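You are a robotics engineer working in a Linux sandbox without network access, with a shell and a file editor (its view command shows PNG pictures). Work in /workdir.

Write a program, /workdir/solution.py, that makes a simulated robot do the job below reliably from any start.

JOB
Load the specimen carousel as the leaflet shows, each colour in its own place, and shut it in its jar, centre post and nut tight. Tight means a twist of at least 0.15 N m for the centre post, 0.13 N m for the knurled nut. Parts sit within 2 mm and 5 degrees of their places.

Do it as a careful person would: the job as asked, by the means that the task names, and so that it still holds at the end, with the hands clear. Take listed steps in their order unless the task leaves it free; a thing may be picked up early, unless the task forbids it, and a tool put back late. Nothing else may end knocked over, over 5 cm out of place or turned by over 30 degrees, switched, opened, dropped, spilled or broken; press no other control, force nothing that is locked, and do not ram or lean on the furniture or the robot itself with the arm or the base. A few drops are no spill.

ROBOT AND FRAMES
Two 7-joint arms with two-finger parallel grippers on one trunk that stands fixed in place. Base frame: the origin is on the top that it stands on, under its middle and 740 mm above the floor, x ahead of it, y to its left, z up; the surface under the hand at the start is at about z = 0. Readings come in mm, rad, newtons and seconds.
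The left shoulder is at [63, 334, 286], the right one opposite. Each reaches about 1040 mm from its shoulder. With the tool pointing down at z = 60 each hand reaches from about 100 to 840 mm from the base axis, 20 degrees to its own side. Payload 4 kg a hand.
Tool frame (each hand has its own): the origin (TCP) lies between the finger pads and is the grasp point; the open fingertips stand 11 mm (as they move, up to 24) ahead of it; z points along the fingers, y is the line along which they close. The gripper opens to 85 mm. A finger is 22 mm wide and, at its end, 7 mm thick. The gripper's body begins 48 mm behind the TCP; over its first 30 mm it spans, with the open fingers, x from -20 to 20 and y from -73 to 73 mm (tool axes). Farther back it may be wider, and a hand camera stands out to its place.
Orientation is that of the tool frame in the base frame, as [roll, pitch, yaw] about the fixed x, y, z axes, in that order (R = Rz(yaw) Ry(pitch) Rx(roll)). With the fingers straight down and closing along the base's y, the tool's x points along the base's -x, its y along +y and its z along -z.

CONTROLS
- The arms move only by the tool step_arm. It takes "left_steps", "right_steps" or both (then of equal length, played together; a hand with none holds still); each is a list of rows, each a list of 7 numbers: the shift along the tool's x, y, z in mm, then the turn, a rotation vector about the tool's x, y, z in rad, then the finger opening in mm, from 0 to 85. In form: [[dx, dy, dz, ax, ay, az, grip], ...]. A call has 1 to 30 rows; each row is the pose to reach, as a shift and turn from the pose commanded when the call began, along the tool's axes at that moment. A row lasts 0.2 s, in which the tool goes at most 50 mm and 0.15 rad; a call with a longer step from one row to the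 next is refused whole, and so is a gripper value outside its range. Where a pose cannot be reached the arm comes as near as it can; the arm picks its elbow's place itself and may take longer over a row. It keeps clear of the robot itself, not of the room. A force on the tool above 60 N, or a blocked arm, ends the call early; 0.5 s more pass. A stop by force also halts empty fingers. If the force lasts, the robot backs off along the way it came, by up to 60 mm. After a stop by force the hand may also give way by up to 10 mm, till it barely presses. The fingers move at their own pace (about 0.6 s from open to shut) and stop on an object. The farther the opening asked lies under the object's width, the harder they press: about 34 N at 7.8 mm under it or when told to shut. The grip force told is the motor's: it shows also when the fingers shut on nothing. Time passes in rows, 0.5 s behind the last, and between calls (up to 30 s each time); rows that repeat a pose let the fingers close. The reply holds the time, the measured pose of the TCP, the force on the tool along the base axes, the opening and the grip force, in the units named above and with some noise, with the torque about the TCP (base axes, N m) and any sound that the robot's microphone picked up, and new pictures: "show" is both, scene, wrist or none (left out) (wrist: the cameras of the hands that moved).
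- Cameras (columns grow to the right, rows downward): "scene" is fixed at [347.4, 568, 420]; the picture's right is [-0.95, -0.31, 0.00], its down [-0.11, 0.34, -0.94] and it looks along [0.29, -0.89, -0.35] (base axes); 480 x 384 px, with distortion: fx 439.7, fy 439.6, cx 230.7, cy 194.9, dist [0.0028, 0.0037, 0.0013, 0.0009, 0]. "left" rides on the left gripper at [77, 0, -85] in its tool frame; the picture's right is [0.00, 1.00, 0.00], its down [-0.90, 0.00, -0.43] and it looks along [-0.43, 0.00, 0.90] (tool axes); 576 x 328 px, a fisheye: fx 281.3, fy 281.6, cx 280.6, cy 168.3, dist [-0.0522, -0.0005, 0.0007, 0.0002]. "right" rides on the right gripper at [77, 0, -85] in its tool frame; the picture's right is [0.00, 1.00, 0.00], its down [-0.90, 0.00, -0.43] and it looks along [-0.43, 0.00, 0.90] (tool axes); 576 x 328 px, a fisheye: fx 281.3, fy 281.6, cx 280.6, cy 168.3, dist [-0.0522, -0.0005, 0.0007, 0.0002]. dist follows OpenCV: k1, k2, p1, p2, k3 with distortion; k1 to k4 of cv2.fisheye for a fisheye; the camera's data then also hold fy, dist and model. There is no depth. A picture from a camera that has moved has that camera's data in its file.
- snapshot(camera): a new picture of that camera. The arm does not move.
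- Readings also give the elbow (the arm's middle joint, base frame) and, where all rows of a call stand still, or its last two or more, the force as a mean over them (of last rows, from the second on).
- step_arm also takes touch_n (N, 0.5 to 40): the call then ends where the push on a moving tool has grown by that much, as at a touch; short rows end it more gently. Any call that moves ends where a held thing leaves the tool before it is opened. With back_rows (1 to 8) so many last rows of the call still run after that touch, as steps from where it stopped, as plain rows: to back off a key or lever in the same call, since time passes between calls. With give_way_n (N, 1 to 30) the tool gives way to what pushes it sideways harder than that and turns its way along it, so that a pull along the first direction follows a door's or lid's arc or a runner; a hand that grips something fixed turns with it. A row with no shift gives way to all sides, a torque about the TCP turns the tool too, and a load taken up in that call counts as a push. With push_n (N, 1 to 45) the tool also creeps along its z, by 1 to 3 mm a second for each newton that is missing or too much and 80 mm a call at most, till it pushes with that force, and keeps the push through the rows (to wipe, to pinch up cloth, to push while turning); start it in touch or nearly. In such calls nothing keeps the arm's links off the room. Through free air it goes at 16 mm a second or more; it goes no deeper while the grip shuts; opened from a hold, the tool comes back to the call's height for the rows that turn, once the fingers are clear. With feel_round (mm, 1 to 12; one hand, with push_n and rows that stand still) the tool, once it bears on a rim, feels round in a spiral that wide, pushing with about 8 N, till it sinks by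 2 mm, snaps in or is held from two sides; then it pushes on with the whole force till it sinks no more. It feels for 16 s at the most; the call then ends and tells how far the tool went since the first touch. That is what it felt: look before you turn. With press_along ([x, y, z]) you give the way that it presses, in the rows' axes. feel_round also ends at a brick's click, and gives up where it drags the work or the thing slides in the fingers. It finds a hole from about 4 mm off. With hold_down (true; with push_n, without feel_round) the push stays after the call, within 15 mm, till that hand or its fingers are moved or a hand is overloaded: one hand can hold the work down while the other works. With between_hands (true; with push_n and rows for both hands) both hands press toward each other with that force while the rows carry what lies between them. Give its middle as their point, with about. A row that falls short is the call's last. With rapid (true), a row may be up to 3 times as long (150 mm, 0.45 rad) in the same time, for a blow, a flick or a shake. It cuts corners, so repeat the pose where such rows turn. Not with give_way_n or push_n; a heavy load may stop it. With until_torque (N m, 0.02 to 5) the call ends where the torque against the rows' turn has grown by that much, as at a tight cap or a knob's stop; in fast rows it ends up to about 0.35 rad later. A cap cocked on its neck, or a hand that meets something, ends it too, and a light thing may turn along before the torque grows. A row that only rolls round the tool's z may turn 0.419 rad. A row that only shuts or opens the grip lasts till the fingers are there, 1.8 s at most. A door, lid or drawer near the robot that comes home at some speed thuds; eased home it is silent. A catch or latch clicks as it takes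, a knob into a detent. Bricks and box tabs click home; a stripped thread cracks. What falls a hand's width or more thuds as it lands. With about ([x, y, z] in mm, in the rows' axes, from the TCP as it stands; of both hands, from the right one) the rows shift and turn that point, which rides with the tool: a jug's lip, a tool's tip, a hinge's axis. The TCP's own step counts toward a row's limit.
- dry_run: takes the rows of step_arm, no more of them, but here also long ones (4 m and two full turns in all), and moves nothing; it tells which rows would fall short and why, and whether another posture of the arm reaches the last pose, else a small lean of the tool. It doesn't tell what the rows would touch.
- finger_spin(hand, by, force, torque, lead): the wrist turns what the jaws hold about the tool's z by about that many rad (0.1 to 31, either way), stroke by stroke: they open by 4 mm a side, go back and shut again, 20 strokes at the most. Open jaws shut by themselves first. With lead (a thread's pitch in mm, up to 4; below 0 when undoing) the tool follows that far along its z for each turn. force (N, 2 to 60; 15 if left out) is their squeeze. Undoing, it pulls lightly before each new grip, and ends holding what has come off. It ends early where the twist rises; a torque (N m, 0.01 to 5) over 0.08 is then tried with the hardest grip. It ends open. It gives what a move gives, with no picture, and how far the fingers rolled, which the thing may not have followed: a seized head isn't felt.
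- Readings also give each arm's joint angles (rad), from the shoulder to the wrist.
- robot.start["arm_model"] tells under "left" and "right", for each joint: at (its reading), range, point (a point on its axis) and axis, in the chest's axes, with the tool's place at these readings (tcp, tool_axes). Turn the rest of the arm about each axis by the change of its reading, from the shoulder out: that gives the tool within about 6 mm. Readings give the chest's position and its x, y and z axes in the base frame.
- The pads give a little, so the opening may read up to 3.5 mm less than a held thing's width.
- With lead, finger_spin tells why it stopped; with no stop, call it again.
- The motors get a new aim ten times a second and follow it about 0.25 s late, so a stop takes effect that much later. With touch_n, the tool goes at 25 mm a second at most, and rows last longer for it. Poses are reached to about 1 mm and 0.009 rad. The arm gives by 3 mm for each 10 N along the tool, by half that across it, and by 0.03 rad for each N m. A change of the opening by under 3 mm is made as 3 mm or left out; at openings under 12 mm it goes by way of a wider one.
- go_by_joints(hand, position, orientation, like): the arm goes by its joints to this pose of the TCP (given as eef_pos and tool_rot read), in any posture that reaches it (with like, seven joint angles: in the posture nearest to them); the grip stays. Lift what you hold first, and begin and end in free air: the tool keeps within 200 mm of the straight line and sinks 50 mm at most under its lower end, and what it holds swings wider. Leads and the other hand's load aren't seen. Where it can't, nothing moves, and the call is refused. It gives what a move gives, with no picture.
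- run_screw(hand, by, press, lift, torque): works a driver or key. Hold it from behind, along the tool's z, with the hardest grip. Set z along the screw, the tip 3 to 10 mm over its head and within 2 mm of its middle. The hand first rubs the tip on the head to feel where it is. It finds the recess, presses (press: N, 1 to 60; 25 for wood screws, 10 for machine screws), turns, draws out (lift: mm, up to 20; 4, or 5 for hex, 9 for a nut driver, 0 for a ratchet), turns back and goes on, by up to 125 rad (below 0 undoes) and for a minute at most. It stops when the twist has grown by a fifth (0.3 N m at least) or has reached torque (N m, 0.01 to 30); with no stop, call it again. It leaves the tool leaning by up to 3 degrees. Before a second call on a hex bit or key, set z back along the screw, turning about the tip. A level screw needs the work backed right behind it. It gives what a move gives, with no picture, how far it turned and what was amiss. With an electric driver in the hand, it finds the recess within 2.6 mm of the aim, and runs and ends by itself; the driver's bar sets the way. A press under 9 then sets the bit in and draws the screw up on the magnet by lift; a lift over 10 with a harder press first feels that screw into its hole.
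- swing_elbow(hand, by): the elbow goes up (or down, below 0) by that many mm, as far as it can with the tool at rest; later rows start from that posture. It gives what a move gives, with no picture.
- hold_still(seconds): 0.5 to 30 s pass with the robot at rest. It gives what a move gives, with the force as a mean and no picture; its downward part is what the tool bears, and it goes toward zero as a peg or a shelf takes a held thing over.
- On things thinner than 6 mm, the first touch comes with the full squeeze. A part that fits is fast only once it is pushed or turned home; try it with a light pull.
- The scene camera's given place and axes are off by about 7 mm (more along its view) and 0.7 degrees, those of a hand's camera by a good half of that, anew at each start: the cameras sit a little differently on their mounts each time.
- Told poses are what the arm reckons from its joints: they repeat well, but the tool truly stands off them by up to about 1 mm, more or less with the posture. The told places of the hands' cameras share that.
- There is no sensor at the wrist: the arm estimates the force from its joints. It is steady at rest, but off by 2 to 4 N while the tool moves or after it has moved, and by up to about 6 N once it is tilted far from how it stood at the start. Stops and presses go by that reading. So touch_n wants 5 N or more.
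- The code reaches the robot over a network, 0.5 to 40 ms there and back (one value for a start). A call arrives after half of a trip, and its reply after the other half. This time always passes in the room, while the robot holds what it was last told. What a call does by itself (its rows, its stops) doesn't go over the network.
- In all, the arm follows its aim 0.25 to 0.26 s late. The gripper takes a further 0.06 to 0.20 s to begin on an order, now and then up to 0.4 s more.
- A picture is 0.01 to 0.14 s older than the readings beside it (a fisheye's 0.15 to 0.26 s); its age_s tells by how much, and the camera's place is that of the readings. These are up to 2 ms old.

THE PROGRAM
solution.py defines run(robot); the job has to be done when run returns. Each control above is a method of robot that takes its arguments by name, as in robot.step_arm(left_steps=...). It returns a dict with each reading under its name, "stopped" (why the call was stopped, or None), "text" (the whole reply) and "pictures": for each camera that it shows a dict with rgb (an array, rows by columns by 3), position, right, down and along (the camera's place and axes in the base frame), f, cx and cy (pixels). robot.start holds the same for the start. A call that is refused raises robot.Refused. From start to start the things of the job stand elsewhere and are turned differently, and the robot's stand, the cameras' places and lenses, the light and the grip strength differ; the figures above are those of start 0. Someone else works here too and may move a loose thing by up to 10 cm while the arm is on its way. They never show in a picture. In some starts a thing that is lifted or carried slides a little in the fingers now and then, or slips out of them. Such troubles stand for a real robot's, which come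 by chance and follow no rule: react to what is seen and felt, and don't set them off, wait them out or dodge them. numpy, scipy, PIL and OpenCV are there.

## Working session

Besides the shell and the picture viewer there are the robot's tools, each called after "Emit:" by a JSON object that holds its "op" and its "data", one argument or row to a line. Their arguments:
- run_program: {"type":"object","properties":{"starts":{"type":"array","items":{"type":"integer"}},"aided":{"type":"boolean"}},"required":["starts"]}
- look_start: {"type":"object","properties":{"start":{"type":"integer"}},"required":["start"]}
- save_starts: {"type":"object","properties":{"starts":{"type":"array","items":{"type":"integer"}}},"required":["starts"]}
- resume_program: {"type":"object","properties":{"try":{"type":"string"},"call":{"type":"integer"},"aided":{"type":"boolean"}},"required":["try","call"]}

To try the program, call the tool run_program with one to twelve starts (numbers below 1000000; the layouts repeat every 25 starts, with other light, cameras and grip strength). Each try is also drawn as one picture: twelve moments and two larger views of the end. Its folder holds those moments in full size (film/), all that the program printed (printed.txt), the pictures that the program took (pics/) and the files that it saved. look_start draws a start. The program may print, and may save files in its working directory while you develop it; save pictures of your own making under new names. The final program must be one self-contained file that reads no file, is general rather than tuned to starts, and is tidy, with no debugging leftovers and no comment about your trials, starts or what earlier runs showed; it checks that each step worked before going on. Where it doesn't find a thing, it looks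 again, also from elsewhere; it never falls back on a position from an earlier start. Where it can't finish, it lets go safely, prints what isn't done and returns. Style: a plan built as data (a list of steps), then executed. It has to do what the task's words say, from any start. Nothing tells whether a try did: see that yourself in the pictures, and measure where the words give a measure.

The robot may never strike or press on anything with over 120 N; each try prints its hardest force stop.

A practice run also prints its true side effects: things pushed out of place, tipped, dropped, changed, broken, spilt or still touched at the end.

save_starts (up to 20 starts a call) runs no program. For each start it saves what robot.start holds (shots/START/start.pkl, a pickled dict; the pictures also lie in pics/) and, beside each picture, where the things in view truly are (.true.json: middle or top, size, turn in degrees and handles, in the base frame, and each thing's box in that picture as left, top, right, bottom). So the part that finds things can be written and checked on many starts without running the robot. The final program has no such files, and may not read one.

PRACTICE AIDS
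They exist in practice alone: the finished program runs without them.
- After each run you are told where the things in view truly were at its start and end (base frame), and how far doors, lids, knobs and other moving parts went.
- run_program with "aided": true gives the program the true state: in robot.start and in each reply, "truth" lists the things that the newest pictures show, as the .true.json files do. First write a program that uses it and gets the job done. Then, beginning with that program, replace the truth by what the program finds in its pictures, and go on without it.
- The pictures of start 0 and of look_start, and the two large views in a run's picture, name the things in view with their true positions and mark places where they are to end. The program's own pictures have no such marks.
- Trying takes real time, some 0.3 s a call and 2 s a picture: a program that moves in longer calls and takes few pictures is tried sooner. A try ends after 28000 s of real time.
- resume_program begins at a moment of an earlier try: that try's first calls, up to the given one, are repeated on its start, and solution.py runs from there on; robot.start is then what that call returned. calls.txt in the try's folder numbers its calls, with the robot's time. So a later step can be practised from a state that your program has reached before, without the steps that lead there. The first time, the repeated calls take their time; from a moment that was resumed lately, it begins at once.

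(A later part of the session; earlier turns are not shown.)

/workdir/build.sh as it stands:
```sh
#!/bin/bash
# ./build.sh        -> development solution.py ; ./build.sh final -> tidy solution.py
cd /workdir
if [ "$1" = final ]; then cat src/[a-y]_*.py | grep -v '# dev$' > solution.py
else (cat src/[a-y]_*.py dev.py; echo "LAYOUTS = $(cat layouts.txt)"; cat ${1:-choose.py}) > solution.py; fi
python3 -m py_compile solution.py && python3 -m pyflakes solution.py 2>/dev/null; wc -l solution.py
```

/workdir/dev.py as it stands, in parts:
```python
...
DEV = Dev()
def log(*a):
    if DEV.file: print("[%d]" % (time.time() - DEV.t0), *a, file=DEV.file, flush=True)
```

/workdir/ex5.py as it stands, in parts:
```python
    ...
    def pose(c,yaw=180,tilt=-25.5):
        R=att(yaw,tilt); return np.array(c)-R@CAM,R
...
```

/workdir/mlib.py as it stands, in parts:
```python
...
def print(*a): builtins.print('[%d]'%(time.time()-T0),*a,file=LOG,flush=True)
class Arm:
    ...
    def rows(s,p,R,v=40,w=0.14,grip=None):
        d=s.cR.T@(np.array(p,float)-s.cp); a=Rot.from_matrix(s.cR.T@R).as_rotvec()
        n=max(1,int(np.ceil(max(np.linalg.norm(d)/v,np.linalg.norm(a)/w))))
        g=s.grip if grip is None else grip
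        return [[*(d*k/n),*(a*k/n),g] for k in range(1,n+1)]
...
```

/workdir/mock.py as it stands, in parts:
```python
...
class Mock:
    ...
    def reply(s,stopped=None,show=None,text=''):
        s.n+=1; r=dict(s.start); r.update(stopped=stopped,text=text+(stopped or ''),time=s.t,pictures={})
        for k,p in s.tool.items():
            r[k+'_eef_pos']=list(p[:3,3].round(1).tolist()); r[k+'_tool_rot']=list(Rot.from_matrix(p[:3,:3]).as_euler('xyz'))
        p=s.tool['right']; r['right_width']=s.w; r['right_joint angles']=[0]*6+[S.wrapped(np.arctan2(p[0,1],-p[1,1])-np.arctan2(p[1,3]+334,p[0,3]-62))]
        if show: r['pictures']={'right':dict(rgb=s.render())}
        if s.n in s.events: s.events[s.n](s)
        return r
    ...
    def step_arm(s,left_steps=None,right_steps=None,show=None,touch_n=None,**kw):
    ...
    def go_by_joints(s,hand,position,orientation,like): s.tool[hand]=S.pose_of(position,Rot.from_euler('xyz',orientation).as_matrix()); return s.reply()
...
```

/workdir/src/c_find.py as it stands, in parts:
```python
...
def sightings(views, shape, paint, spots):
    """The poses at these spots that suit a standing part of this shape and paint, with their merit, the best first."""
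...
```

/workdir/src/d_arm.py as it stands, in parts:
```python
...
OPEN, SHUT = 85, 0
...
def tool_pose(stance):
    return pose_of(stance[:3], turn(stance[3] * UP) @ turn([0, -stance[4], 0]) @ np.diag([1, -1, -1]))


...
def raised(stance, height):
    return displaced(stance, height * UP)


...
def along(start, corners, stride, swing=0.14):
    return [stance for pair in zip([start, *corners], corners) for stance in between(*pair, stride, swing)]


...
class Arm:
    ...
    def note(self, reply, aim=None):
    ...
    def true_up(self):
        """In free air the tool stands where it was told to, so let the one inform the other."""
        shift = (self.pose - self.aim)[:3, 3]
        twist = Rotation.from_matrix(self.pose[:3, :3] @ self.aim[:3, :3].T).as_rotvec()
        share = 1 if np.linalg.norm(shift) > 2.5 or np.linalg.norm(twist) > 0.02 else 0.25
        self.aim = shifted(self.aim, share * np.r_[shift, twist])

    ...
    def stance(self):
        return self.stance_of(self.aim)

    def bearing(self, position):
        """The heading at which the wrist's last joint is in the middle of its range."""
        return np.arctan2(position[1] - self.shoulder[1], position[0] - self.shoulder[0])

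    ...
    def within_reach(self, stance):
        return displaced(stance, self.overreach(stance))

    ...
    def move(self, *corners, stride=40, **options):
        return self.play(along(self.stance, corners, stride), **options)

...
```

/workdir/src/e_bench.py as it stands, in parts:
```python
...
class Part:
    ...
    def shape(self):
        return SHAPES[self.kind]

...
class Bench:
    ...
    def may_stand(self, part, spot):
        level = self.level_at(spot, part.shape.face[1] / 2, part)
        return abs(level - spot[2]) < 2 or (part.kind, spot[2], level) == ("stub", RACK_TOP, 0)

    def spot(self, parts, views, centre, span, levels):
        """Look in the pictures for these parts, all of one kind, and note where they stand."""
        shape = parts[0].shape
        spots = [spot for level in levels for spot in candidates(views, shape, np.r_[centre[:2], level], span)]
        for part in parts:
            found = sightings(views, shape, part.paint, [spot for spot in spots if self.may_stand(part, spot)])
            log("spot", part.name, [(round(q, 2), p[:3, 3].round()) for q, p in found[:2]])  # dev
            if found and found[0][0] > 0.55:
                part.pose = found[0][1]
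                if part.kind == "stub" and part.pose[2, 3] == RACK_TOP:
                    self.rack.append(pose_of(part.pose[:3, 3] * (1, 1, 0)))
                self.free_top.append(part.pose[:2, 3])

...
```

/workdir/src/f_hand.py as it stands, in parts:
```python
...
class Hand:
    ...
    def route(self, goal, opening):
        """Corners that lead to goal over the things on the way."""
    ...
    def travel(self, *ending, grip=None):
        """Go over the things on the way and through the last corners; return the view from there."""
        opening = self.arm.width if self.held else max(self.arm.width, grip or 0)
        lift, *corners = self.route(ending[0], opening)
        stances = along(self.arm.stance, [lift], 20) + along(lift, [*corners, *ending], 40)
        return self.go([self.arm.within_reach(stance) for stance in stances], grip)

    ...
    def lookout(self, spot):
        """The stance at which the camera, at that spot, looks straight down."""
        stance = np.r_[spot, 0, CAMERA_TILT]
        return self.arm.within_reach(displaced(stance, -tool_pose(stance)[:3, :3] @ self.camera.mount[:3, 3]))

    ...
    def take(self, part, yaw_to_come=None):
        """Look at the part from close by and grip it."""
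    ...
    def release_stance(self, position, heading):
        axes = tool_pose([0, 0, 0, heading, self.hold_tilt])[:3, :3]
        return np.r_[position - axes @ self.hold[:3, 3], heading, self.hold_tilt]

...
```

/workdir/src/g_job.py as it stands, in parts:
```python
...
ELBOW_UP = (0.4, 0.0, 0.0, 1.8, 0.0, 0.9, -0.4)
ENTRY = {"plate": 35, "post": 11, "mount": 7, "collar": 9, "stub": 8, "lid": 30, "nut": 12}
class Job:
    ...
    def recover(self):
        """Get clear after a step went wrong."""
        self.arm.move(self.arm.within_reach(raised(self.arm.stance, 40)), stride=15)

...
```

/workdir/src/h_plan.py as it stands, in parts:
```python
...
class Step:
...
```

View /workdir/start0/pics/000_scene.png

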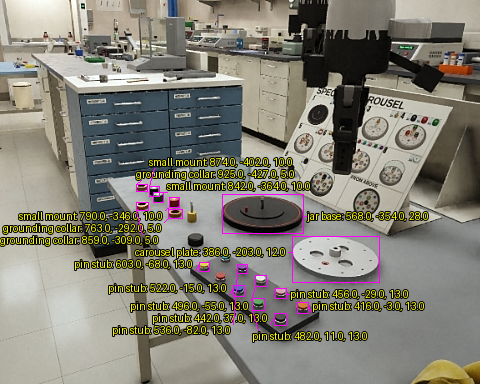

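```bash
cd /workdir && ls runs/011_start220 runs/011_start220/film && head -60 runs/011_start220/log.txt | cut -c1-330
```

```text
runs/011_start220:
calls.txt
film
film.png
log.txt
meta.pkl
pics
printed.txt
solution.py

runs/011_start220/film:
00_0s.png
01_27s.png
02_63s.png
03_87s.png
04_215s.png
05_256s.png
06_302s.png
07_357s.png
08_420s.png
09_536s.png
10_675s.png
11_797s.png
[0] === STEP move the left hand aside
[10]   #1 step[0] {} t=3.5 p=[422.6, -341.8, 329.0] rot=[-3.141, 0.0, -3.141] F=[1.1, -0.3, -1.2] Tz=-0.01 w=85.3/0 q=[-1.   0.6 -1.6  1.6  0.6  1.6  2.5] 
[10] === STEP find the parts
[13]   #2 step[2] {} t=4.4 p=[422.3, -341.6, 399.9] rot=[3.141, 0.004, -3.141] F=[-0.4, 0.3, -2.3] Tz=-0.01 w=85.3/0 q=[-1.   0.5 -1.6  1.4  0.5  1.7  2.6] 
[40]   #3 go_b[0] {} t=14.6 p=[407.3, -169.6, 340.7] rot=[-3.138, -0.446, 0.002] F=[1.3, -1.7, -0.7] Tz=-0.01 w=85.3/0 q=[ 0.2 -0.1 -0.4  1.9  0.3  0.9 -0.7] 
[44]   #4 step[2] {'show': 'wrist'} t=15.6 p=[407.2, -169.4, 340.6] rot=[3.135, -0.447, -0.003] F=[2.0, 0.0, -1.3] Tz=-0.14 w=85.3/0 q=[ 0.2 -0.1 -0.4  1.9  0.3  0.9 -0.7] 
[50]   #5 step[7] {'show': 'wrist'} t=17.5 p=[486.9, -39.5, 189.8] rot=[3.14, -0.441, 0.002] F=[0.5, -0.6, -0.9] Tz=-0.43 w=85.3/0 q=[ 0.6  0.4 -0.3  1.8  0.7  0.7 -1.3] 
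[58]   #6 step[10] {'show': 'wrist'} t=20.2 p=[626.3, -359.8, 270.6] rot=[3.14, -0.443, 0.002] F=[2.2, -0.8, 0.5] Tz=-0.27 w=85.3/0 q=[-0.4  0.4 -0.5  1.6  0.3  0.7 -0.2] 
[65]   #7 step[7] {'show': 'wrist'} t=22.3 p=[846.3, -399.7, 211.2] rot=[3.14, -0.443, 0.002] F=[1.1, -0.5, 0.0] Tz=-0.10 w=85.3/0 q=[-0.2  1.  -0.4  0.7  0.3  1.  -0. ] 
[67] seal [ 567.  -376.5    0. ] 0.9994127
[80]   #8 step[17] {'show': 'wrist'} t=26.9 p=[566.5, -376.5, 99.9] rot=[-3.142, 0.002, -1.401] F=[-1.5, 1.0, -1.1] Tz=0.07 w=85.3/0 q=[-0.2  0.7 -0.1  1.6  0.1  0.9 -1.4] 
[92]   #9 step[15] {'show': 'wrist'} t=30.4 p=[566.7, -376.1, 99.4] rot=[3.14, 0.002, -0.002] F=[0.0, 0.7, -1.3] Tz=-0.11 w=85.3/0 q=[-0.4  0.7 -0.5  1.6  0.4  0.9 -0.2] 
[103]   #10 step[15] {'show': 'wrist'} t=34.0 p=[567.0, -376.6, 100.0] rot=[3.138, 0.002, 1.395] F=[1.5, 1.4, -1.4] Tz=-0.09 w=85.3/0 q=[-0.6  0.9 -0.8  1.6  0.7  1.   0.9] 
[103] calibrated [ 570.91 -375.12    0.  ] 1.0 [ 80.02  -3.35 -83.07] [166. 174. 181.]
[108] spot plate [(np.float64(0.93), array([ 319., -117.,    0.])), (np.float64(0.49), array([ 378., -630.,    0.]))]
[112] spot lid [(np.float64(0.93), array([ 742., -544.,    0.])), (np.float64(0.47), array([ 462., -607.,    0.]))]
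[115] spot black mount [(np.float64(0.95), array([ 893., -448.,    0.])), (np.float64(0.61), array([ 467., -518.,    0.]))]
[115] spot red mount [(np.float64(0.99), array([ 752., -351.,    0.])), (np.float64(0.22), array([ 797., -254.,    0.]))]
[116] spot green mount [(np.float64(0.97), array([ 803., -316.,    0.]))]
[118] spot black mount's collar [(np.float64(0.99), array([ 879., -379.,    0.])), (np.float64(0.99), array([ 798., -251.,    0.]))]
[118] spot red mount's collar [(np.float64(0.99), array([ 798., -251.,    0.])), (np.float64(0.9), array([ 948., -421.,    0.]))]
[118] spot green mount's collar [(np.float64(0.9), array([ 948., -421.,    0.]))]
[121] spot knurled nut [(np.float64(0.84), array([ 653., -194.,    0.])), (np.float64(0.47), array([468.,  -3.,   0.]))]
[124] spot centre post [(np.float64(0.86), array([ 742., -264.,    0.])), (np.float64(0.36), array([ 643., -109.,    0.]))]
[126] spot yellow stub [(np.float64(0.72), array([ 644., -108.,   12.])), (np.float64(0.29), array([ 730., -252.,   12.]))]
[127] spot black stub [(np.float64(0.81), array([510.,  32.,  12.])), (np.float64(0.72), array([ 462., -560.,   12.]))]
[127] spot orange stub [(np.float64(0.77), array([475.,  -2.,  12.])), (np.float64(0.15), array([ 730., -252.,   12.]))]
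[127] spot blue stub [(np.float64(0.85), array([577., -37.,  12.]))]
[128] spot white stub [(np.float64(0.75), array([542., -71.,  12.])), (np.float64(0.69), array([ 280., -486.,   12.]))]
[129] spot red stub [(np.float64(0.92), array([610., -72.,  12.])), (np.float64(0.47), array([ 359., -696.,   12.]))]
[129] spot teal stub [(np.float64(0.82), array([ 609., -141.,   12.])), (np.float64(0.52), array([ 340., -678.,   12.]))]
[129] spot pink stub [(np.float64(0.83), array([508., -37.,  12.])), (np.float64(0.43), array([ 324., -659.,   12.]))]
[129] spot green stub [(np.float64(0.87), array([543.,  -3.,  12.])), (np.float64(0.55), array([ 304., -641.,   12.]))]
[130] spot purple stub [(np.float64(0.84), array([ 575., -105.,   12.])), (np.float64(0.5), array([ 287., -624.,   12.]))]
[130] === STEP put the plate in its place
[180]   #11 step[13] {'show': 'wrist'} t=54.5 p=[318.8, -116.2, 81.4] rot=[-3.138, 0.003, 0.687] F=[1.4, 0.2, -1.4] Tz=0.03 w=34.3/0 q=[ 0.2  0.5 -0.6  2.2  0.5  0.6 -0.5] 
[180] measure plate shift [0.28 0.01 0.  ] share 1.00 paint 1.00
[187]   #12 step[5] {'show': 'wrist'} t=56.2 p=[319.5, -116.4, 81.2] rot=[-3.138, 0.002, 0.689] F=[-0.3, 0.6, -0.3] Tz=0.20 w=34.3/0 q=[ 0.2  0.5 -0.6  2.2  0.5  0.6 -0.5] 
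[187] measure plate shift [-0.16 -0.02  0.  ] share 1.00 paint 1.00
[192]   #13 step[9] {'touch_n': 8} t=58.6 p=[319.4, -116.5, 35.6] rot=[3.14, -0.004, 0.68] F=[0.9, 0.3, 1.0] Tz=0.00 w=34.3/0 q=[ 0.4  0.6 -0.5  2.2  0.7  0.4 -0.7] 
[196]   #14 step[1] {} t=59.5 p=[319.4, -116.5, 35.6] rot=[3.14, -0.004, 0.68] F=[1.1, -0.6, 1.5] Tz=0.04 w=21.9/29 q=[ 0.4  0.6 -0.5  2.2  0.7  0.4 -0.7] 
[211]   #15 step[17] {'show': 'wrist'} t=63.5 p=[553.2, -383.8, 103.2] rot=[-3.14, -0.003, 0.475] F=[1.2, 1.3, -5.3] Tz=-0.05 w=21.9/29 q=[-0.5  0.7 -0.6  1.6  0.5  0.9  0.2] 
[211] hold plate [-0.49  0.   35.6 ] shift [ 0.19 -0.39  0.  ] 0.81 free [ 0.16 -0.41  0.39] [-0.34 -0.18  0.  ] 0.93
[211] carousel [ 570.73 -374.88   -0.  ] 58.2 shift [-0.18  0.24 -0.  ] share 1.00
[237]   #16 step[25] {'touch_n': 7} t=69.5 p=[570.7, -375.7, 55.8] rot=[3.141, -0.002, 0.475] F=[0.7, 0.6, -5.2] Tz=-0.14 w=21.9/29 q=[-0.4  0.8 -0.5  1.6  0.5  0.9  0.1] stopped in row 25 (right hand): the force on the tool changed by as much as was asked; the commanded pose now lies on the row's line, as far along as the tool 
[237] lower plate [-0.35 -0.54  0.21] comp [ 0.17 -0.23]
[241]   #17 step[1] {} t=70.4 p=[571.0, -375.9, 56.1] rot=[-3.14, -0.003, 0.473] F=[0.6, -0.7, -0.5] Tz=-0.06 w=29.7/0 q=[-0.4  0.8 -0.5  1.6  0.5  0.9  0.1] 
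[246]   #18 step[4] {'show': 'wrist'} t=71.7 p=[571.1, -375.2, 100.9] rot=[3.14, -0.005, 0.475] F=[1.9, 0.4, 0.4] Tz=-0.01 w=29.7/0 q=[-0.4  0.8 -0.6  1.6  0.5  1.   0.2] 
[246] carousel [ 570.75 -375.3    -0.33] 58.1 shift [ 0.03 -0.41 -0.33] share 1.00
[246] measure plate shift [ 0.04 -0.1   0.  ] share 1.00 paint 1.00
[246] === STEP screw the centre post tight
[256]   #19 step[10] {'show': 'wrist'} t=74.5 p=[742.0, -264.4, 74.2] rot=[3.138, 0.0, 0.096] F=[0.5, 0.1, -1.8] Tz=-0.09 w=32.7/0 q=[-0.   1.2 -0.4  0.7  0.4  1.3 -0.1] 
[256] measure centre post shift [-0.66  0.19  0.  ] share 0.80 paint 1.00
[263]   #20 step[9] {'touch_n': 8} t=76.8 p=[741.3, -264.3, 29.5] rot=[3.138, -0.002, 0.096] F=[0.2, -1.2, -1.5] Tz=-0.07 w=32.7/0 q=[-0.   1.2 -0.4  0.7  0.4  1.3 -0.2] 
[266]   #21 step[1] {} t=77.8 p=[741.4, -264.4, 29.8] rot=[3.138, -0.002, 0.096] F=[-0.2, -1.3, -1.4] Tz=-0.07 w=19.7/28 q=[-0.   1.2 -0.4  0.7  0.4  1.3 -0.2] 
[282]   #22 step[14] {'show': 'wrist'} t=81.2 p=[570.4, -376.2, 96.1] rot=[3.14, -0.005, -0.082] F=[0.6, 1.2, -1.8] Tz=0.13 w=19.7/29 q=[-0.4  0.8 -0.4  1.6  0.4  0.9 -0.3] 
[282] hold centre post [ 0.01  0.   29.8 ] shift [-0.49 -0.47 -0.  ] 0.83 free [-1.37 -0.27  1.38] [-0.28  0.42  0.  ] 0.89
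[282] carousel [ 571.09 -375.64    0.07] 58.1 shift [ 0.33 -0.34  0.4 ] share 1.00
[293]   #23 step[11] {'touch_n': 7} t=83.4 p=[571.4, -375.6, 82.7] rot=[3.14, -0.005, -0.082] F=[-1.5, 0.9, 0.2] Tz=-0.13 w=19.7/29 q=[-0.3  0.8 -0.4  1.6  0.4  0.9 -0.3] stopped in row 8 (right hand): the force on the tool changed by as much as was asked; the commanded pose now lies on the row's line, as far along as the tool g
[293] lower centre post [-0.08  0.54  8.83] comp [0.22 0.68]
```

```bash
cd /workdir && cp -r src src_011 && cat > choose.py <<'EOF'
VARIANT = 0
def truth_of(job):
    return [(t["name"], t["centre"], t.get("turn", t.get("yaw")), t.get("tilt")) for t in job.arm.reply.get("truth", {}).get("right", job.arm.reply.get("truth", [])) ] if False else job.arm.reply.get("truth")
def drop_test(job, part, seat):
    hand, arm = job.hand, job.arm; rng = np.random.default_rng(DEV.n + 1000 * DEV.layout)
    try: hand.take(part)
    except Trouble as t:
        log("skip", part.name, t); job.recover(); return
    goal = raised(hand.release_stance((job.bench.base.pose @ seat)[:3, 3], arm.stance[3]), ENTRY[part.kind] + 16)
    lift, *corners = hand.route(goal, arm.width)
    st = [arm.within_reach(x) for x in along(arm.stance, [lift], 20) + along(lift, [*corners, goal], 40)]
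    k = int(rng.integers(2, min(9, len(st) - 1) if rng.random() < .7 else len(st) - 1)); st = st[:k + 3]; inv = np.linalg.inv(arm.aim); rows = []
    for i, x in enumerate(st):
        d = inv @ tool_pose(x); rows.append([*d[:3, 3].tolist(), *Rotation.from_matrix(d[:3, :3]).as_rotvec().tolist(), 0.0 if i < k else part.shape.width + 6.0])
    arm.note(job.robot.step_arm(right_steps=rows), tool_pose(st[-1])); arm.grip = rows[-1][6]; arm.true_up()
    hand.held = None; at = st[k][:3]; part.pose = None
    log("DROP", part.name, "row", k, "at", st[k][:3])
    for dy in (-60, 60):
        hand.travel(hand.lookout(np.r_[at[0], at[1] + dy, 230]), grip=OPEN)
    DEV.meta[DEV.n]["drop"] = (part.name, at); DEV.meta[DEV.n]["truth"] = truth_of(job)
    DROPS.append((part, at))
DROPS = []
def look_all(job):
    hand, arm = job.hand, job.arm
    for x, y in ((600, -350), (550, -200), (500, -50), (750, -300)):
        hand.travel(hand.lookout(np.r_[x, y, 260]), grip=OPEN); DEV.meta[DEV.n]["truth"] = truth_of(job)
    for part, at in DROPS:
        for h, t in ((0.3, 0),):
            hand.travel(arm.within_reach(np.r_[at[:2], 110, h, t]), grip=part.shape.width + 12); DEV.meta[DEV.n]["truth"] = truth_of(job)
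def sweep(job, spot, offsets):
    arm = job.arm; b = arm.bearing(spot)
    for off in offsets:
        log("SWEEP", spot, off)
        arm.move(np.r_[spot[:2], 140, b + off, 0], grip=30); arm.true_up()
        for t in (0, 0.96, -0.55, 0):
            st = np.r_[spot, b + off, t]
            arm.move(st); log("  tilt", t, "err", arm.pose[:3, 3] - st[:3], np.degrees(Rotation.from_matrix(arm.pose[:3, :3] @ tool_pose(st)[:3, :3].T).magnitude()).round(1), "elbow", arm.reply["right_elbow"]); arm.true_up()
        arm.move(np.r_[spot[:2], 140, b + off, 0]); arm.true_up()
        if abs(arm.reply["right_joint angles"][4]) > 1.6 or arm.reply["right_joint angles"][5] < 0:
            arm.move(raised(arm.stance, 150)); arm.go_by_joints(np.r_[450, -200, 330, 0, 0], ELBOW_UP)
def choose(s, job, plan):
    global VARIANT
    of = lambda *kinds: [st for st in plan if not st.arguments or st.arguments[0].kind in kinds]
    drops = lambda *kinds: [Step("drop", drop_test, st.arguments[:2]) for st in plan if st.arguments and st.arguments[0].kind in kinds] + [Step("look", look_all)]
    if s.layout in (13, 14, 15): return of("plate") + drops("stub")
    if s.layout in (16, 17): return of("plate") + drops("mount", "collar", "nut", "post")
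    if s.layout == 18: return of("plate") + [Step("sweep", lambda job: sweep(job, np.array([370., -140, 50]), (0.8, 1.3, -0.8, -1.3, 1.9, 0.4)))]
    if s.layout == 19: return of("plate") + [Step("sweep", lambda job: sweep(job, np.array([580., -190, 80]), (0, 0.3, -0.3, 0.6, -0.6, 1.0)))]
    VARIANT = "twist"
    return of("plate", "post")
EOF
python3 - <<'EOF'
import re
p='/workdir/src/e_bench.py'; s=open(p).read()
s=s.replace("""            found = sightings(views, shape, part.paint, [spot for spot in spots if self.may_stand(part, spot)])
""","""            found = sightings(views, shape, part.paint, [spot for spot in spots if self.may_stand(part, spot) and (part.kind != "stub" or spot[1] > -280)])
""")
open(p,'w').write(s)
EOF
./build.sh && sed -n '/def twist_test/,/def choose/p' dev.py | head -3; python3 - <<'EOF'
import pickle,json
print(open('/workdir/shots/13/pics/000_right.true.json').read()[:900])
EOF
```

```text
1358 solution.py
    def twist_test(s, job):
        arm = job.arm; w = arm.width
        def tz(n=6): return np.mean([s.robot.hold_still(seconds=0.5)["right_ft_torque"][2] for _ in range(n)])
{"time_s": 0.0, "things": [{"name": "jar base", "centre": [570.0, -380.0, 28.0], "size": [190.0, 190.0, 55.0], "yaw": 145.0, "tilt": 0, "foot_top_z": [0.0, 55.0], "box": [241, 97, 358, 207]}, {"name": "carousel plate", "centre": [350.0, -147.0, 12.0], "size": [160.0, 160.0, 24.0], "yaw": 155.0, "tilt": 0, "foot_top_z": [0.0, 24.0], "box": [386, -23, 487, 90]}, {"name": "small mount", "centre": [852.0, -366.0, 10.0], "size": [25.0, 25.0, 19.0], "yaw": 97.0, "tilt": 0, "foot_top_z": [0.0, 19.0], "box": [296, 270, 309, 284]}, {"name": "grounding collar", "centre": [945.0, -434.0, 5.0], "size": [30.0, 30.0, 10.0], "yaw": 95.0, "tilt": 0, "foot_top_z": [0.0, 10.0], "box":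 [265, 295, 278, 306]}, {"name": "small mount", "centre": [718.0, -275.0, 10.0], "size": [25.0, 25.0, 19.0], "yaw": 157.0, "tilt": 0, "foot_top_z": [0.0, 19.0], "box": [345, 220, 361, 236]}, {"name": "grounding collar", "cent
```

Emit:
{"op": "run_program", "data": {
  "starts": [13,14,15,16,17,18,19,20],
  "aided": true
}}

```text
start 13: the program ran to its end; ended at 241 s after 93 calls; force stops 0; side effects: none; picture: runs/012_start13/film.png
truly, at the start (base frame, mm): jar base middle [570.0, -380.0, 28.0], turned 145.0 degrees; carousel plate middle [350.0, -147.0, 12.0], turned 155.0 degrees; small mount middle [852.0, -366.0, 10.0], turned 97.0 degrees; grounding collar middle [945.0, -434.0, 5.0], turned 95.0 degrees; small mount middle [718.0, -275.0, 10.0], turned 157.0 degrees; grounding collar middle [761.0, -301.0, 5.0], turned 140.0 degrees; small mount middle [866.0, -501.0, 10.0], turned 139.0 degrees; grounding collar middle [742.0, -213.0, 5.0], turned 161.0 degrees; pin stub middle [494.0, -83.0, 13.0], turned 132.0 degrees; pin stub middle [530.0, -50.0, 13.0], turned 132.0 degrees; pin stub middle [430.0, -12.0, 13.0], turned 132.0 degrees; pin stub middle [465.0, 21.0, 13.0], turned 132.0 degrees; pin stub middle [594.0, -121.0, 13.0], turned 132.0 degrees; pin stub middle [527.0, -118.0, 13.0], turned 132.0 degrees; pin stub middle [498.0, -15.0, 13.0], turned 132.0 degrees; pin stub middle [462.0, -47.0, 13.0], turned 132.0 degrees
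truly, at the end (base frame, mm): 
The carousel is loaded and shut in its jar.

start 14: the program ran to its end; ended at 251 s after 93 calls; force stops 0; side effects: jar stub teal on the floor; picture: runs/012_start14/film.png
truly, at the start (base frame, mm): jar base middle [576.0, -322.0, 28.0], turned 135.0 degrees; carousel plate middle [324.0, -134.0, 12.0], turned 167.0 degrees; small mount middle [736.0, -391.0, 10.0], turned 126.0 degrees; grounding collar middle [930.0, -473.0, 5.0], turned 146.0 degrees; small mount middle [655.0, -431.0, 10.0], turned 109.0 degrees; grounding collar middle [877.0, -350.0, 5.0], turned 154.0 degrees; small mount middle [902.0, -429.0, 10.0], turned 128.0 degrees; grounding collar middle [788.0, -271.0, 5.0], turned 118.0 degrees; pin stub middle [466.0, -40.0, 13.0], turned 133.0 degrees; pin stub middle [501.0, -7.0, 13.0], turned 133.0 degrees; pin stub middle [400.0, 30.0, 13.0], turned 133.0 degrees; pin stub middle [435.0, 63.0, 13.0], turned 133.0 degrees; pin stub middle [566.0, -78.0, 13.0], turned 133.0 degrees; pin stub middle [499.0, -75.0, 13.0], turned 133.0 degrees; pin stub middle [468.0, 28.0, 13.0], turned 133.0 degrees; pin stub middle [433.0, -5.0, 13.0], turned 133.0 degrees
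truly, at the end (base frame, mm): 
The carousel is loaded and shut in its jar.

start 15: the program ran to its end; ended at 245 s after 91 calls; force stops 1, the hardest at 60 N; side effects: none; picture: runs/012_start15/film.png
truly, at the start (base frame, mm): jar base middle [538.0, -351.0, 28.0], turned 128.0 degrees; carousel plate middle [330.0, -151.0, 12.0], turned 131.0 degrees; small mount middle [843.0, -398.0, 10.0], turned 129.0 degrees; grounding collar middle [921.0, -479.0, 5.0], turned 115.0 degrees; small mount middle [693.0, -402.0, 10.0], turned 152.0 degrees; grounding collar middle [865.0, -347.0, 5.0], turned 155.0 degrees; small mount middle [918.0, -398.0, 10.0], turned 128.0 degrees; grounding collar middle [757.0, -277.0, 5.0], turned 140.0 degrees; pin stub middle [439.0, -39.0, 13.0], turned 115.0 degrees; pin stub middle [482.0, -18.0, 13.0], turned 115.0 degrees; pin stub middle [398.0, 48.0, 13.0], turned 115.0 degrees; pin stub middle [441.0, 68.0, 13.0], turned 115.0 degrees; pin stub middle [523.0, -105.0, 13.0], turned 115.0 degrees; pin stub middle [459.0, -82.0, 13.0], turned 115.0 degrees; pin stub middle [462.0, 25.0, 13.0], turned 115.0 degrees; pin stub middle [418.0, 4.0, 13.0], turned 115.0 degrees
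truly, at the end (base frame, mm): jar base middle [538.0, -351.0, 28.0], turned 128.0 degrees; carousel plate middle [537.0, -351.0, 32.0], turned 128.0 degrees; small mount middle [843.0, -398.0, 10.0], turned 129.0 degrees; grounding collar middle [921.0, -479.0, 5.0], turned 115.0 degrees; small mount middle [693.0, -402.0, 10.0], turned 152.0 degrees; grounding collar middle [865.0, -347.0, 5.0], turned 155.0 degrees; small mount middle [918.0, -398.0, 10.0], turned 128.0 degrees; grounding collar middle [757.0, -277.0, 5.0], turned 140.0 degrees; pin stub middle [437.0, -41.0, 13.0], turned 115.0 degrees; pin stub middle [451.0, -242.0, 9.0], turned -23.0 degrees; pin stub middle [384.0, 72.0, 9.0], turned -54.0 degrees; pin stub middle [447.0, -23.0, 21.0], turned -144.0 degrees; pin stub middle [541.0, -168.0, 9.0], turned -166.0 degrees; pin stub middle [474.0, -184.0, 10.0], turned -171.0 degrees; pin stub middle [536.0, -144.0, 9.0], turned -20.0 degrees; pin stub middle [459.0, -156.0, 9.0], turned 164.0 degrees
The carousel is loaded and shut in its jar.

start 16: the program ran to its end; ended at 208 s after 79 calls; force stops 0; side effects: jar collar on the floor; picture: runs/012_start16/film.png
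truly, at the start (base frame, mm): jar base middle [586.0, -350.0, 28.0], turned 140.0 degrees; carousel plate middle [319.0, -130.0, 12.0], turned 160.0 degrees; small mount middle [825.0, -423.0, 10.0], turned 147.0 degrees; grounding collar middle [941.0, -411.0, 5.0], turned 125.0 degrees; small mount middle [778.0, -275.0, 10.0], turned 132.0 degrees; grounding collar middle [861.0, -364.0, 5.0], turned 151.0 degrees; small mount middle [872.0, -457.0, 10.0], turned 160.0 degrees; grounding collar middle [817.0, -319.0, 5.0], turned 135.0 degrees; pin stub middle [533.0, -80.0, 13.0], turned 142.0 degrees; pin stub middle [562.0, -42.0, 13.0], turned 142.0 degrees; pin stub middle [456.0, -21.0, 13.0], turned 142.0 degrees; pin stub middle [486.0, 17.0, 13.0], turned 142.0 degrees; pin stub middle [638.0, -100.0, 13.0], turned 142.0 degrees; pin stub middle [571.0, -109.0, 13.0], turned 142.0 degrees; pin stub middle [524.0, -12.0, 13.0], turned 142.0 degrees; pin stub middle [494.0, -50.0, 13.0], turned 142.0 degrees
truly, at the end (base frame, mm): jar base middle [586.0, -350.0, 28.0], turned 140.0 degrees; carousel plate middle [587.0, -350.0, 32.0], turned 140.0 degrees; small mount middle [642.0, -390.0, 40.0], turned 141.0 degrees; grounding collar middle [204.0, 537.0, -725.0], turned 52.0 degrees; small mount middle [701.0, -315.0, 13.0], turned 91.0 degrees; grounding collar middle [766.0, -369.0, 5.0], turned 153.0 degrees; small mount middle [616.0, -482.0, 10.0], turned -168.0 degrees; grounding collar middle [747.0, -315.0, 5.0], turned 137.0 degrees; pin stub middle [533.0, -80.0, 13.0], turned 142.0 degrees; pin stub middle [562.0, -42.0, 13.0], turned 142.0 degrees; pin stub middle [456.0, -21.0, 13.0], turned 142.0 degrees; pin stub middle [486.0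, 17.0, 13.0], turned 142.0 degrees; pin stub middle [638.0, -100.0, 13.0], turned 142.0 degrees; pin stub middle [571.0, -109.0, 13.0], turned 142.0 degrees; pin stub middle [524.0, -12.0, 13.0], turned 142.0 degrees; pin stub middle [494.0, -50.0, 13.0], turned 142.0 degrees
The carousel is loaded and shut in its jar.

start 17: the program ran to its end; ended at 207 s after 79 calls; force stops 0; side effects: jar mount green on the floor; picture: runs/012_start17/film.png
truly, at the start (base frame, mm): jar base middle [582.0, -377.0, 28.0], turned 144.0 degrees; carousel plate middle [368.0, -176.0, 12.0], turned 157.0 degrees; small mount middle [822.0, -286.0, 10.0], turned 148.0 degrees; grounding collar middle [942.0, -460.0, 5.0], turned 128.0 degrees; small mount middle [703.0, -292.0, 10.0], turned 139.0 degrees; grounding collar middle [863.0, -354.0, 5.0], turned 127.0 degrees; small mount middle [911.0, -423.0, 10.0], turned 137.0 degrees; grounding collar middle [754.0, -239.0, 5.0], turned 123.0 degrees; pin stub middle [498.0, -68.0, 13.0], turned 140.0 degrees; pin stub middle [529.0, -31.0, 13.0], turned 140.0 degrees; pin stub middle [424.0, -6.0, 13.0], turned 140.0 degrees; pin stub middle [455.0, 31.0, 13.0], turned 140.0 degrees; pin stub middle [602.0, -93.0, 13.0], turned 140.0 degrees; pin stub middle [534.0, -99.0, 13.0], turned 140.0 degrees; pin stub middle [492.0, 0.0, 13.0], turned 140.0 degrees; pin stub middle [461.0, -37.0, 13.0], turned 140.0 degrees
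truly, at the end (base frame, mm): 
The carousel is loaded and shut in its jar.

start 18: the program ran to its end; ended at 142 s after 55 calls; force stops 0; side effects: none; picture: runs/012_start18/film.png
truly, at the start (base frame, mm): jar base middle [528.0, -326.0, 28.0], turned 131.0 degrees; carousel plate middle [349.0, -160.0, 12.0], turned 170.0 degrees; small mount middle [839.0, -417.0, 10.0], turned 138.0 degrees; grounding collar middle [904.0, -425.0, 5.0], turned 120.0 degrees; small mount middle [742.0, -338.0, 10.0], turned 136.0 degrees; grounding collar middle [860.0, -365.0, 5.0], turned 112.0 degrees; small mount middle [862.0, -551.0, 10.0], turned 150.0 degrees; grounding collar middle [794.0, -302.0, 5.0], turned 108.0 degrees; pin stub middle [509.0, -39.0, 13.0], turned 132.0 degrees; pin stub middle [544.0, -6.0, 13.0], turned 132.0 degrees; pin stub middle [444.0, 32.0, 13.0], turned 132.0 degrees; pin stub middle [479.0, 65.0, 13.0], turned 132.0 degrees; pin stub middle [609.0, -77.0, 13.0], turned 132.0 degrees; pin stub middle [541.0, -74.0, 13.0], turned 132.0 degrees; pin stub middle [512.0, 29.0, 13.0], turned 132.0 degrees; pin stub middle [476.0, -3.0, 13.0], turned 132.0 degrees
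truly, at the end (base frame, mm): jar base middle [528.0, -326.0, 28.0], turned 131.0 degrees; carousel plate middle [527.0, -325.0, 32.0], turned 130.0 degrees; small mount middle [839.0, -417.0, 10.0], turned 138.0 degrees; grounding collar middle [904.0, -425.0, 5.0], turned 120.0 degrees; small mount middle [742.0, -338.0, 10.0], turned 136.0 degrees; grounding collar middle [860.0, -365.0, 5.0], turned 112.0 degrees; small mount middle [862.0, -551.0, 10.0], turned 150.0 degrees; grounding collar middle [794.0, -302.0, 5.0], turned 108.0 degrees; pin stub middle [509.0, -39.0, 13.0], turned 132.0 degrees; pin stub middle [544.0, -6.0, 13.0], turned 132.0 degrees; pin stub middle [444.0, 32.0, 13.0], turned 132.0 degrees; pin stub middle [479.0, 65.0, 13.0], turned 132.0 degrees; pin stub middle [609.0, -77.0, 13.0], turned 132.0 degrees; pin stub middle [541.0, -74.0, 13.0], turned 132.0 degrees; pin stub middle [512.0, 29.0, 13.0], turned 132.0 degrees; pin stub middle [476.0, -3.0, 13.0], turned 132.0 degrees
The carousel is loaded and shut in its jar.

start 19: the program ran to its end; ended at 133 s after 55 calls; force stops 0; side effects: none; picture: runs/012_start19/film.png
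truly, at the start (base frame, mm): jar base middle [572.0, -380.0, 28.0], turned 127.0 degrees; carousel plate middle [379.0, -192.0, 12.0], turned 164.0 degrees; small mount middle [810.0, -400.0, 10.0], turned 119.0 degrees; grounding collar middle [904.0, -529.0, 5.0], turned 146.0 degrees; small mount middle [708.0, -288.0, 10.0], turned 135.0 degrees; grounding collar middle [871.0, -337.0, 5.0], turned 138.0 degrees; small mount middle [869.0, -483.0, 10.0], turned 127.0 degrees; grounding collar middle [785.0, -302.0, 5.0], turned 145.0 degrees; pin stub middle [484.0, -60.0, 13.0], turned 127.0 degrees; pin stub middle [522.0, -31.0, 13.0], turned 127.0 degrees; pin stub middle [426.0, 17.0, 13.0], turned 127.0 degrees; pin stub middle [464.0, 46.0, 13.0], turned 127.0 degrees; pin stub middle [580.0, -107.0, 13.0], turned 127.0 degrees; pin stub middle [513.0, -98.0, 13.0], turned 127.0 degrees; pin stub middle [493.0, 8.0, 13.0], turned 127.0 degrees; pin stub middle [455.0, -21.0, 13.0], turned 127.0 degrees
truly, at the end (base frame, mm): jar base middle [572.0, -380.0, 28.0], turned 127.0 degrees; carousel plate middle [571.0, -380.0, 32.0], turned 127.0 degrees; small mount middle [810.0, -400.0, 10.0], turned 119.0 degrees; grounding collar middle [904.0, -529.0, 5.0], turned 146.0 degrees; small mount middle [708.0, -288.0, 10.0], turned 135.0 degrees; grounding collar middle [871.0, -337.0, 5.0], turned 138.0 degrees; small mount middle [869.0, -483.0, 10.0], turned 127.0 degrees; grounding collar middle [785.0, -302.0, 5.0], turned 145.0 degrees; pin stub middle [484.0, -60.0, 13.0], turned 127.0 degrees; pin stub middle [522.0, -31.0, 13.0], turned 127.0 degrees; pin stub middle [426.0, 17.0, 13.0], turned 127.0 degrees; pin stub middle [464.0,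 46.0, 13.0], turned 127.0 degrees; pin stub middle [580.0, -107.0, 13.0], turned 127.0 degrees; pin stub middle [513.0, -98.0, 13.0], turned 127.0 degrees; pin stub middle [493.0, 8.0, 13.0], turned 127.0 degrees; pin stub middle [455.0, -21.0, 13.0], turned 127.0 degrees
The carousel is loaded and shut in its jar.

start 20: the program ran to its end; ended at 243 s after 69 calls; force stops 0; side effects: none; picture: runs/012_start20/film.png
truly, at the start (base frame, mm): jar base middle [571.0, -375.0, 28.0], turned 148.0 degrees; carousel plate middle [319.0, -117.0, 12.0], turned 160.0 degrees; small mount middle [802.0, -315.0, 10.0], turned 142.0 degrees; grounding collar middle [947.0, -419.0, 5.0], turned 157.0 degrees; small mount middle [751.0, -350.0, 10.0], turned 118.0 degrees; grounding collar middle [878.0, -378.0, 5.0], turned 149.0 degrees; small mount middle [892.0, -445.0, 10.0], turned 130.0 degrees; grounding collar middle [796.0, -250.0, 5.0], turned 128.0 degrees; pin stub middle [541.0, -71.0, 13.0], turned 134.0 degrees; pin stub middle [575.0, -37.0, 13.0], turned 134.0 degrees; pin stub middle [474.0, -2.0, 13.0], turned 134.0 degrees; pin stub middle [508.0, 32.0, 13.0], turned 134.0 degrees; pin stub middle [642.0, -106.0, 13.0], turned 134.0 degrees; pin stub middle [574.0, -105.0, 13.0], turned 134.0 degrees; pin stub middle [542.0, -3.0, 13.0], turned 134.0 degrees; pin stub middle [507.0, -36.0, 13.0], turned 134.0 degrees
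truly, at the end (base frame, mm): jar base middle [571.0, -374.0, 28.0], turned 148.0 degrees; carousel plate middle [571.0, -374.0, 32.0], turned 148.0 degrees; small mount middle [802.0, -315.0, 10.0], turned 142.0 degrees; grounding collar middle [947.0, -419.0, 5.0], turned 157.0 degrees; small mount middle [751.0, -350.0, 10.0], turned 118.0 degrees; grounding collar middle [878.0, -378.0, 5.0], turned 149.0 degrees; small mount middle [892.0, -445.0, 10.0], turned 130.0 degrees; grounding collar middle [796.0, -250.0, 5.0], turned 128.0 degrees; pin stub middle [541.0, -71.0, 13.0], turned 134.0 degrees; pin stub middle [575.0, -37.0, 13.0], turned 134.0 degrees; pin stub middle [474.0, -2.0, 13.0], turned 134.0 degrees; pin stub middle [508.0, 32.0, 13.0], turned 134.0 degrees; pin stub middle [642.0, -106.0, 13.0], turned 134.0 degrees; pin stub middle [574.0, -105.0, 13.0], turned 134.0 degrees; pin stub middle [542.0, -3.0, 13.0], turned 134.0 degrees; pin stub middle [507.0, -36.0, 13.0], turned 134.0 degrees
The carousel is loaded and shut in its jar.
```

```bash
cd /workdir && grep -h "twist \|spun" runs/012_start20/log.txt; for s in 13 14 15 16 17; do echo == $s; grep -h "DROP\|skip\|TROUBLE" runs/012_start$s/log.txt; done
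```

```text
[500] spun None
[734]   #25 fing[0] {'by': 18, 'force': 15, 'torque': 0.24, 'lead': 1.25} t=193.2 p=[571.3, -373.8, 73.8] rot=[3.138, 0.007, -2.547] F=[-0.7, -1.2, -0.9] Tz=0.08 w=29.5/0 q=[ 0.3  0.8  0.6  1.6 -0.6  0.9 -2. ] fingers rolled: 8.884 strokes: 5 stopped: the twist at the wrist rose to the torque asked for
[734] spun 'the twist at the wrist rose to the torque asked for'
[951] twist open 0.063 shut 0.120 [(0.03, 0.026, np.float64(0.095)), (0.1, 0.097, np.float64(0.008)), (0.3, 0.291, np.float64(0.197))] open 0.085
== 13
[220] DROP yellow stub row 6 at [ 572.44 -275.02   80.53]
[267] DROP black stub row 9 at [ 514.82 -249.69   96.12]
[305] DROP orange stub row 3 at [436.53 -51.61  79.22]
[360] DROP blue stub row 9 at [ 511.99 -323.64   95.72]
[408] DROP white stub row 2 at [493.4  -82.66  96.12]
[451] DROP red stub row 4 at [ 562.86 -165.67  103.32]
[494] DROP teal stub row 4 at [ 569.77 -224.74   88.02]
[538] DROP pink stub row 8 at [ 563.31 -257.87   88.02]
[577] DROP green stub row 6 at [ 549.38 -152.13   79.62]
[622] DROP purple stub row 8 at [ 606.4  -325.09   79.52]
== 14
[241] DROP yellow stub row 7 at [ 585.71 -255.27   80.36]
[284] DROP black stub row 8 at [ 508.58 -153.92   79.66]
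[332] DROP orange stub row 3 at [411.86  -5.93  79.76]
[378] DROP blue stub row 4 at [502.53 -78.76  80.16]
[426] DROP white stub row 8 at [ 508.72 -258.5    80.16]
[471] DROP red stub row 3 at [536.53 -80.64  96.56]
[514] DROP teal stub row 5 at [ 558.59 -210.44  104.36]
[558] DROP pink stub row 4 at [468.36 -67.71  80.06]
[608] DROP green stub row 9 at [ 589.35 -208.51   80.16]
[651] DROP purple stub row 4 at [ 539.04 -140.14   79.66]
== 15
[217] DROP yellow stub row 3 at [ 530.1  -141.83   79.41]
[260] DROP black stub row 4 at [456.75  -3.56  79.81]
[310] DROP orange stub row 3 at [405.17  10.08  79.71]
[375] DROP blue stub row 8 at [ 474.64 -242.79   83.51]
[425] skip white stub the fingers met something on their way to the white stub
[459] DROP red stub row 5 at [ 507.03 -180.8    96.61]
[502] DROP teal stub row 3 at [ 486.76 -163.12  104.01]
[549] DROP pink stub row 6 at [ 479.97 -138.97   87.31]
[596] DROP green stub row 6 at [ 516.57 -124.79   80.31]
[643] DROP purple stub row 4 at [ 494.88 -148.43   79.41]
== 16
[206] DROP centre post row 3 at [ 689.92 -216.82  100.44]
[242] DROP black mount row 5 at [ 804.3  -426.05  106.34]
[285] DROP red mount row 5 at [ 683.37 -323.35   88.04]
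[332] DROP green mount row 7 at [ 639.96 -389.19   97.94]
[376] DROP black mount's collar row 4 at [ 747.83 -318.71   92.94]
[421] DROP red mount's collar row 5 at [ 757.66 -360.66   86.24]
[464] DROP green mount's collar row 3 at [ 898.57 -406.69   94.34]
[505] DROP knurled nut row 7 at [ 620.26 -326.7   137.24]
== 17
[216] DROP centre post row 6 at [ 643.2  -355.25  100.07]
[256] DROP black mount row 7 at [ 716.53 -379.74   98.17]
[296] DROP red mount row 3 at [ 680.52 -313.79   87.57]
[343] DROP green mount row 7 at [ 658.86 -359.71  104.07]
[387] DROP black mount's collar row 6 at [ 629.79 -310.05   92.07]
[432] DROP red mount's collar row 7 at [ 685.94 -372.68   86.57]
[479] DROP green mount's collar row 8 at [ 708.05 -425.81   94.17]
[515] DROP knurled nut row 8 at [ 605.71 -310.68  136.87]
```

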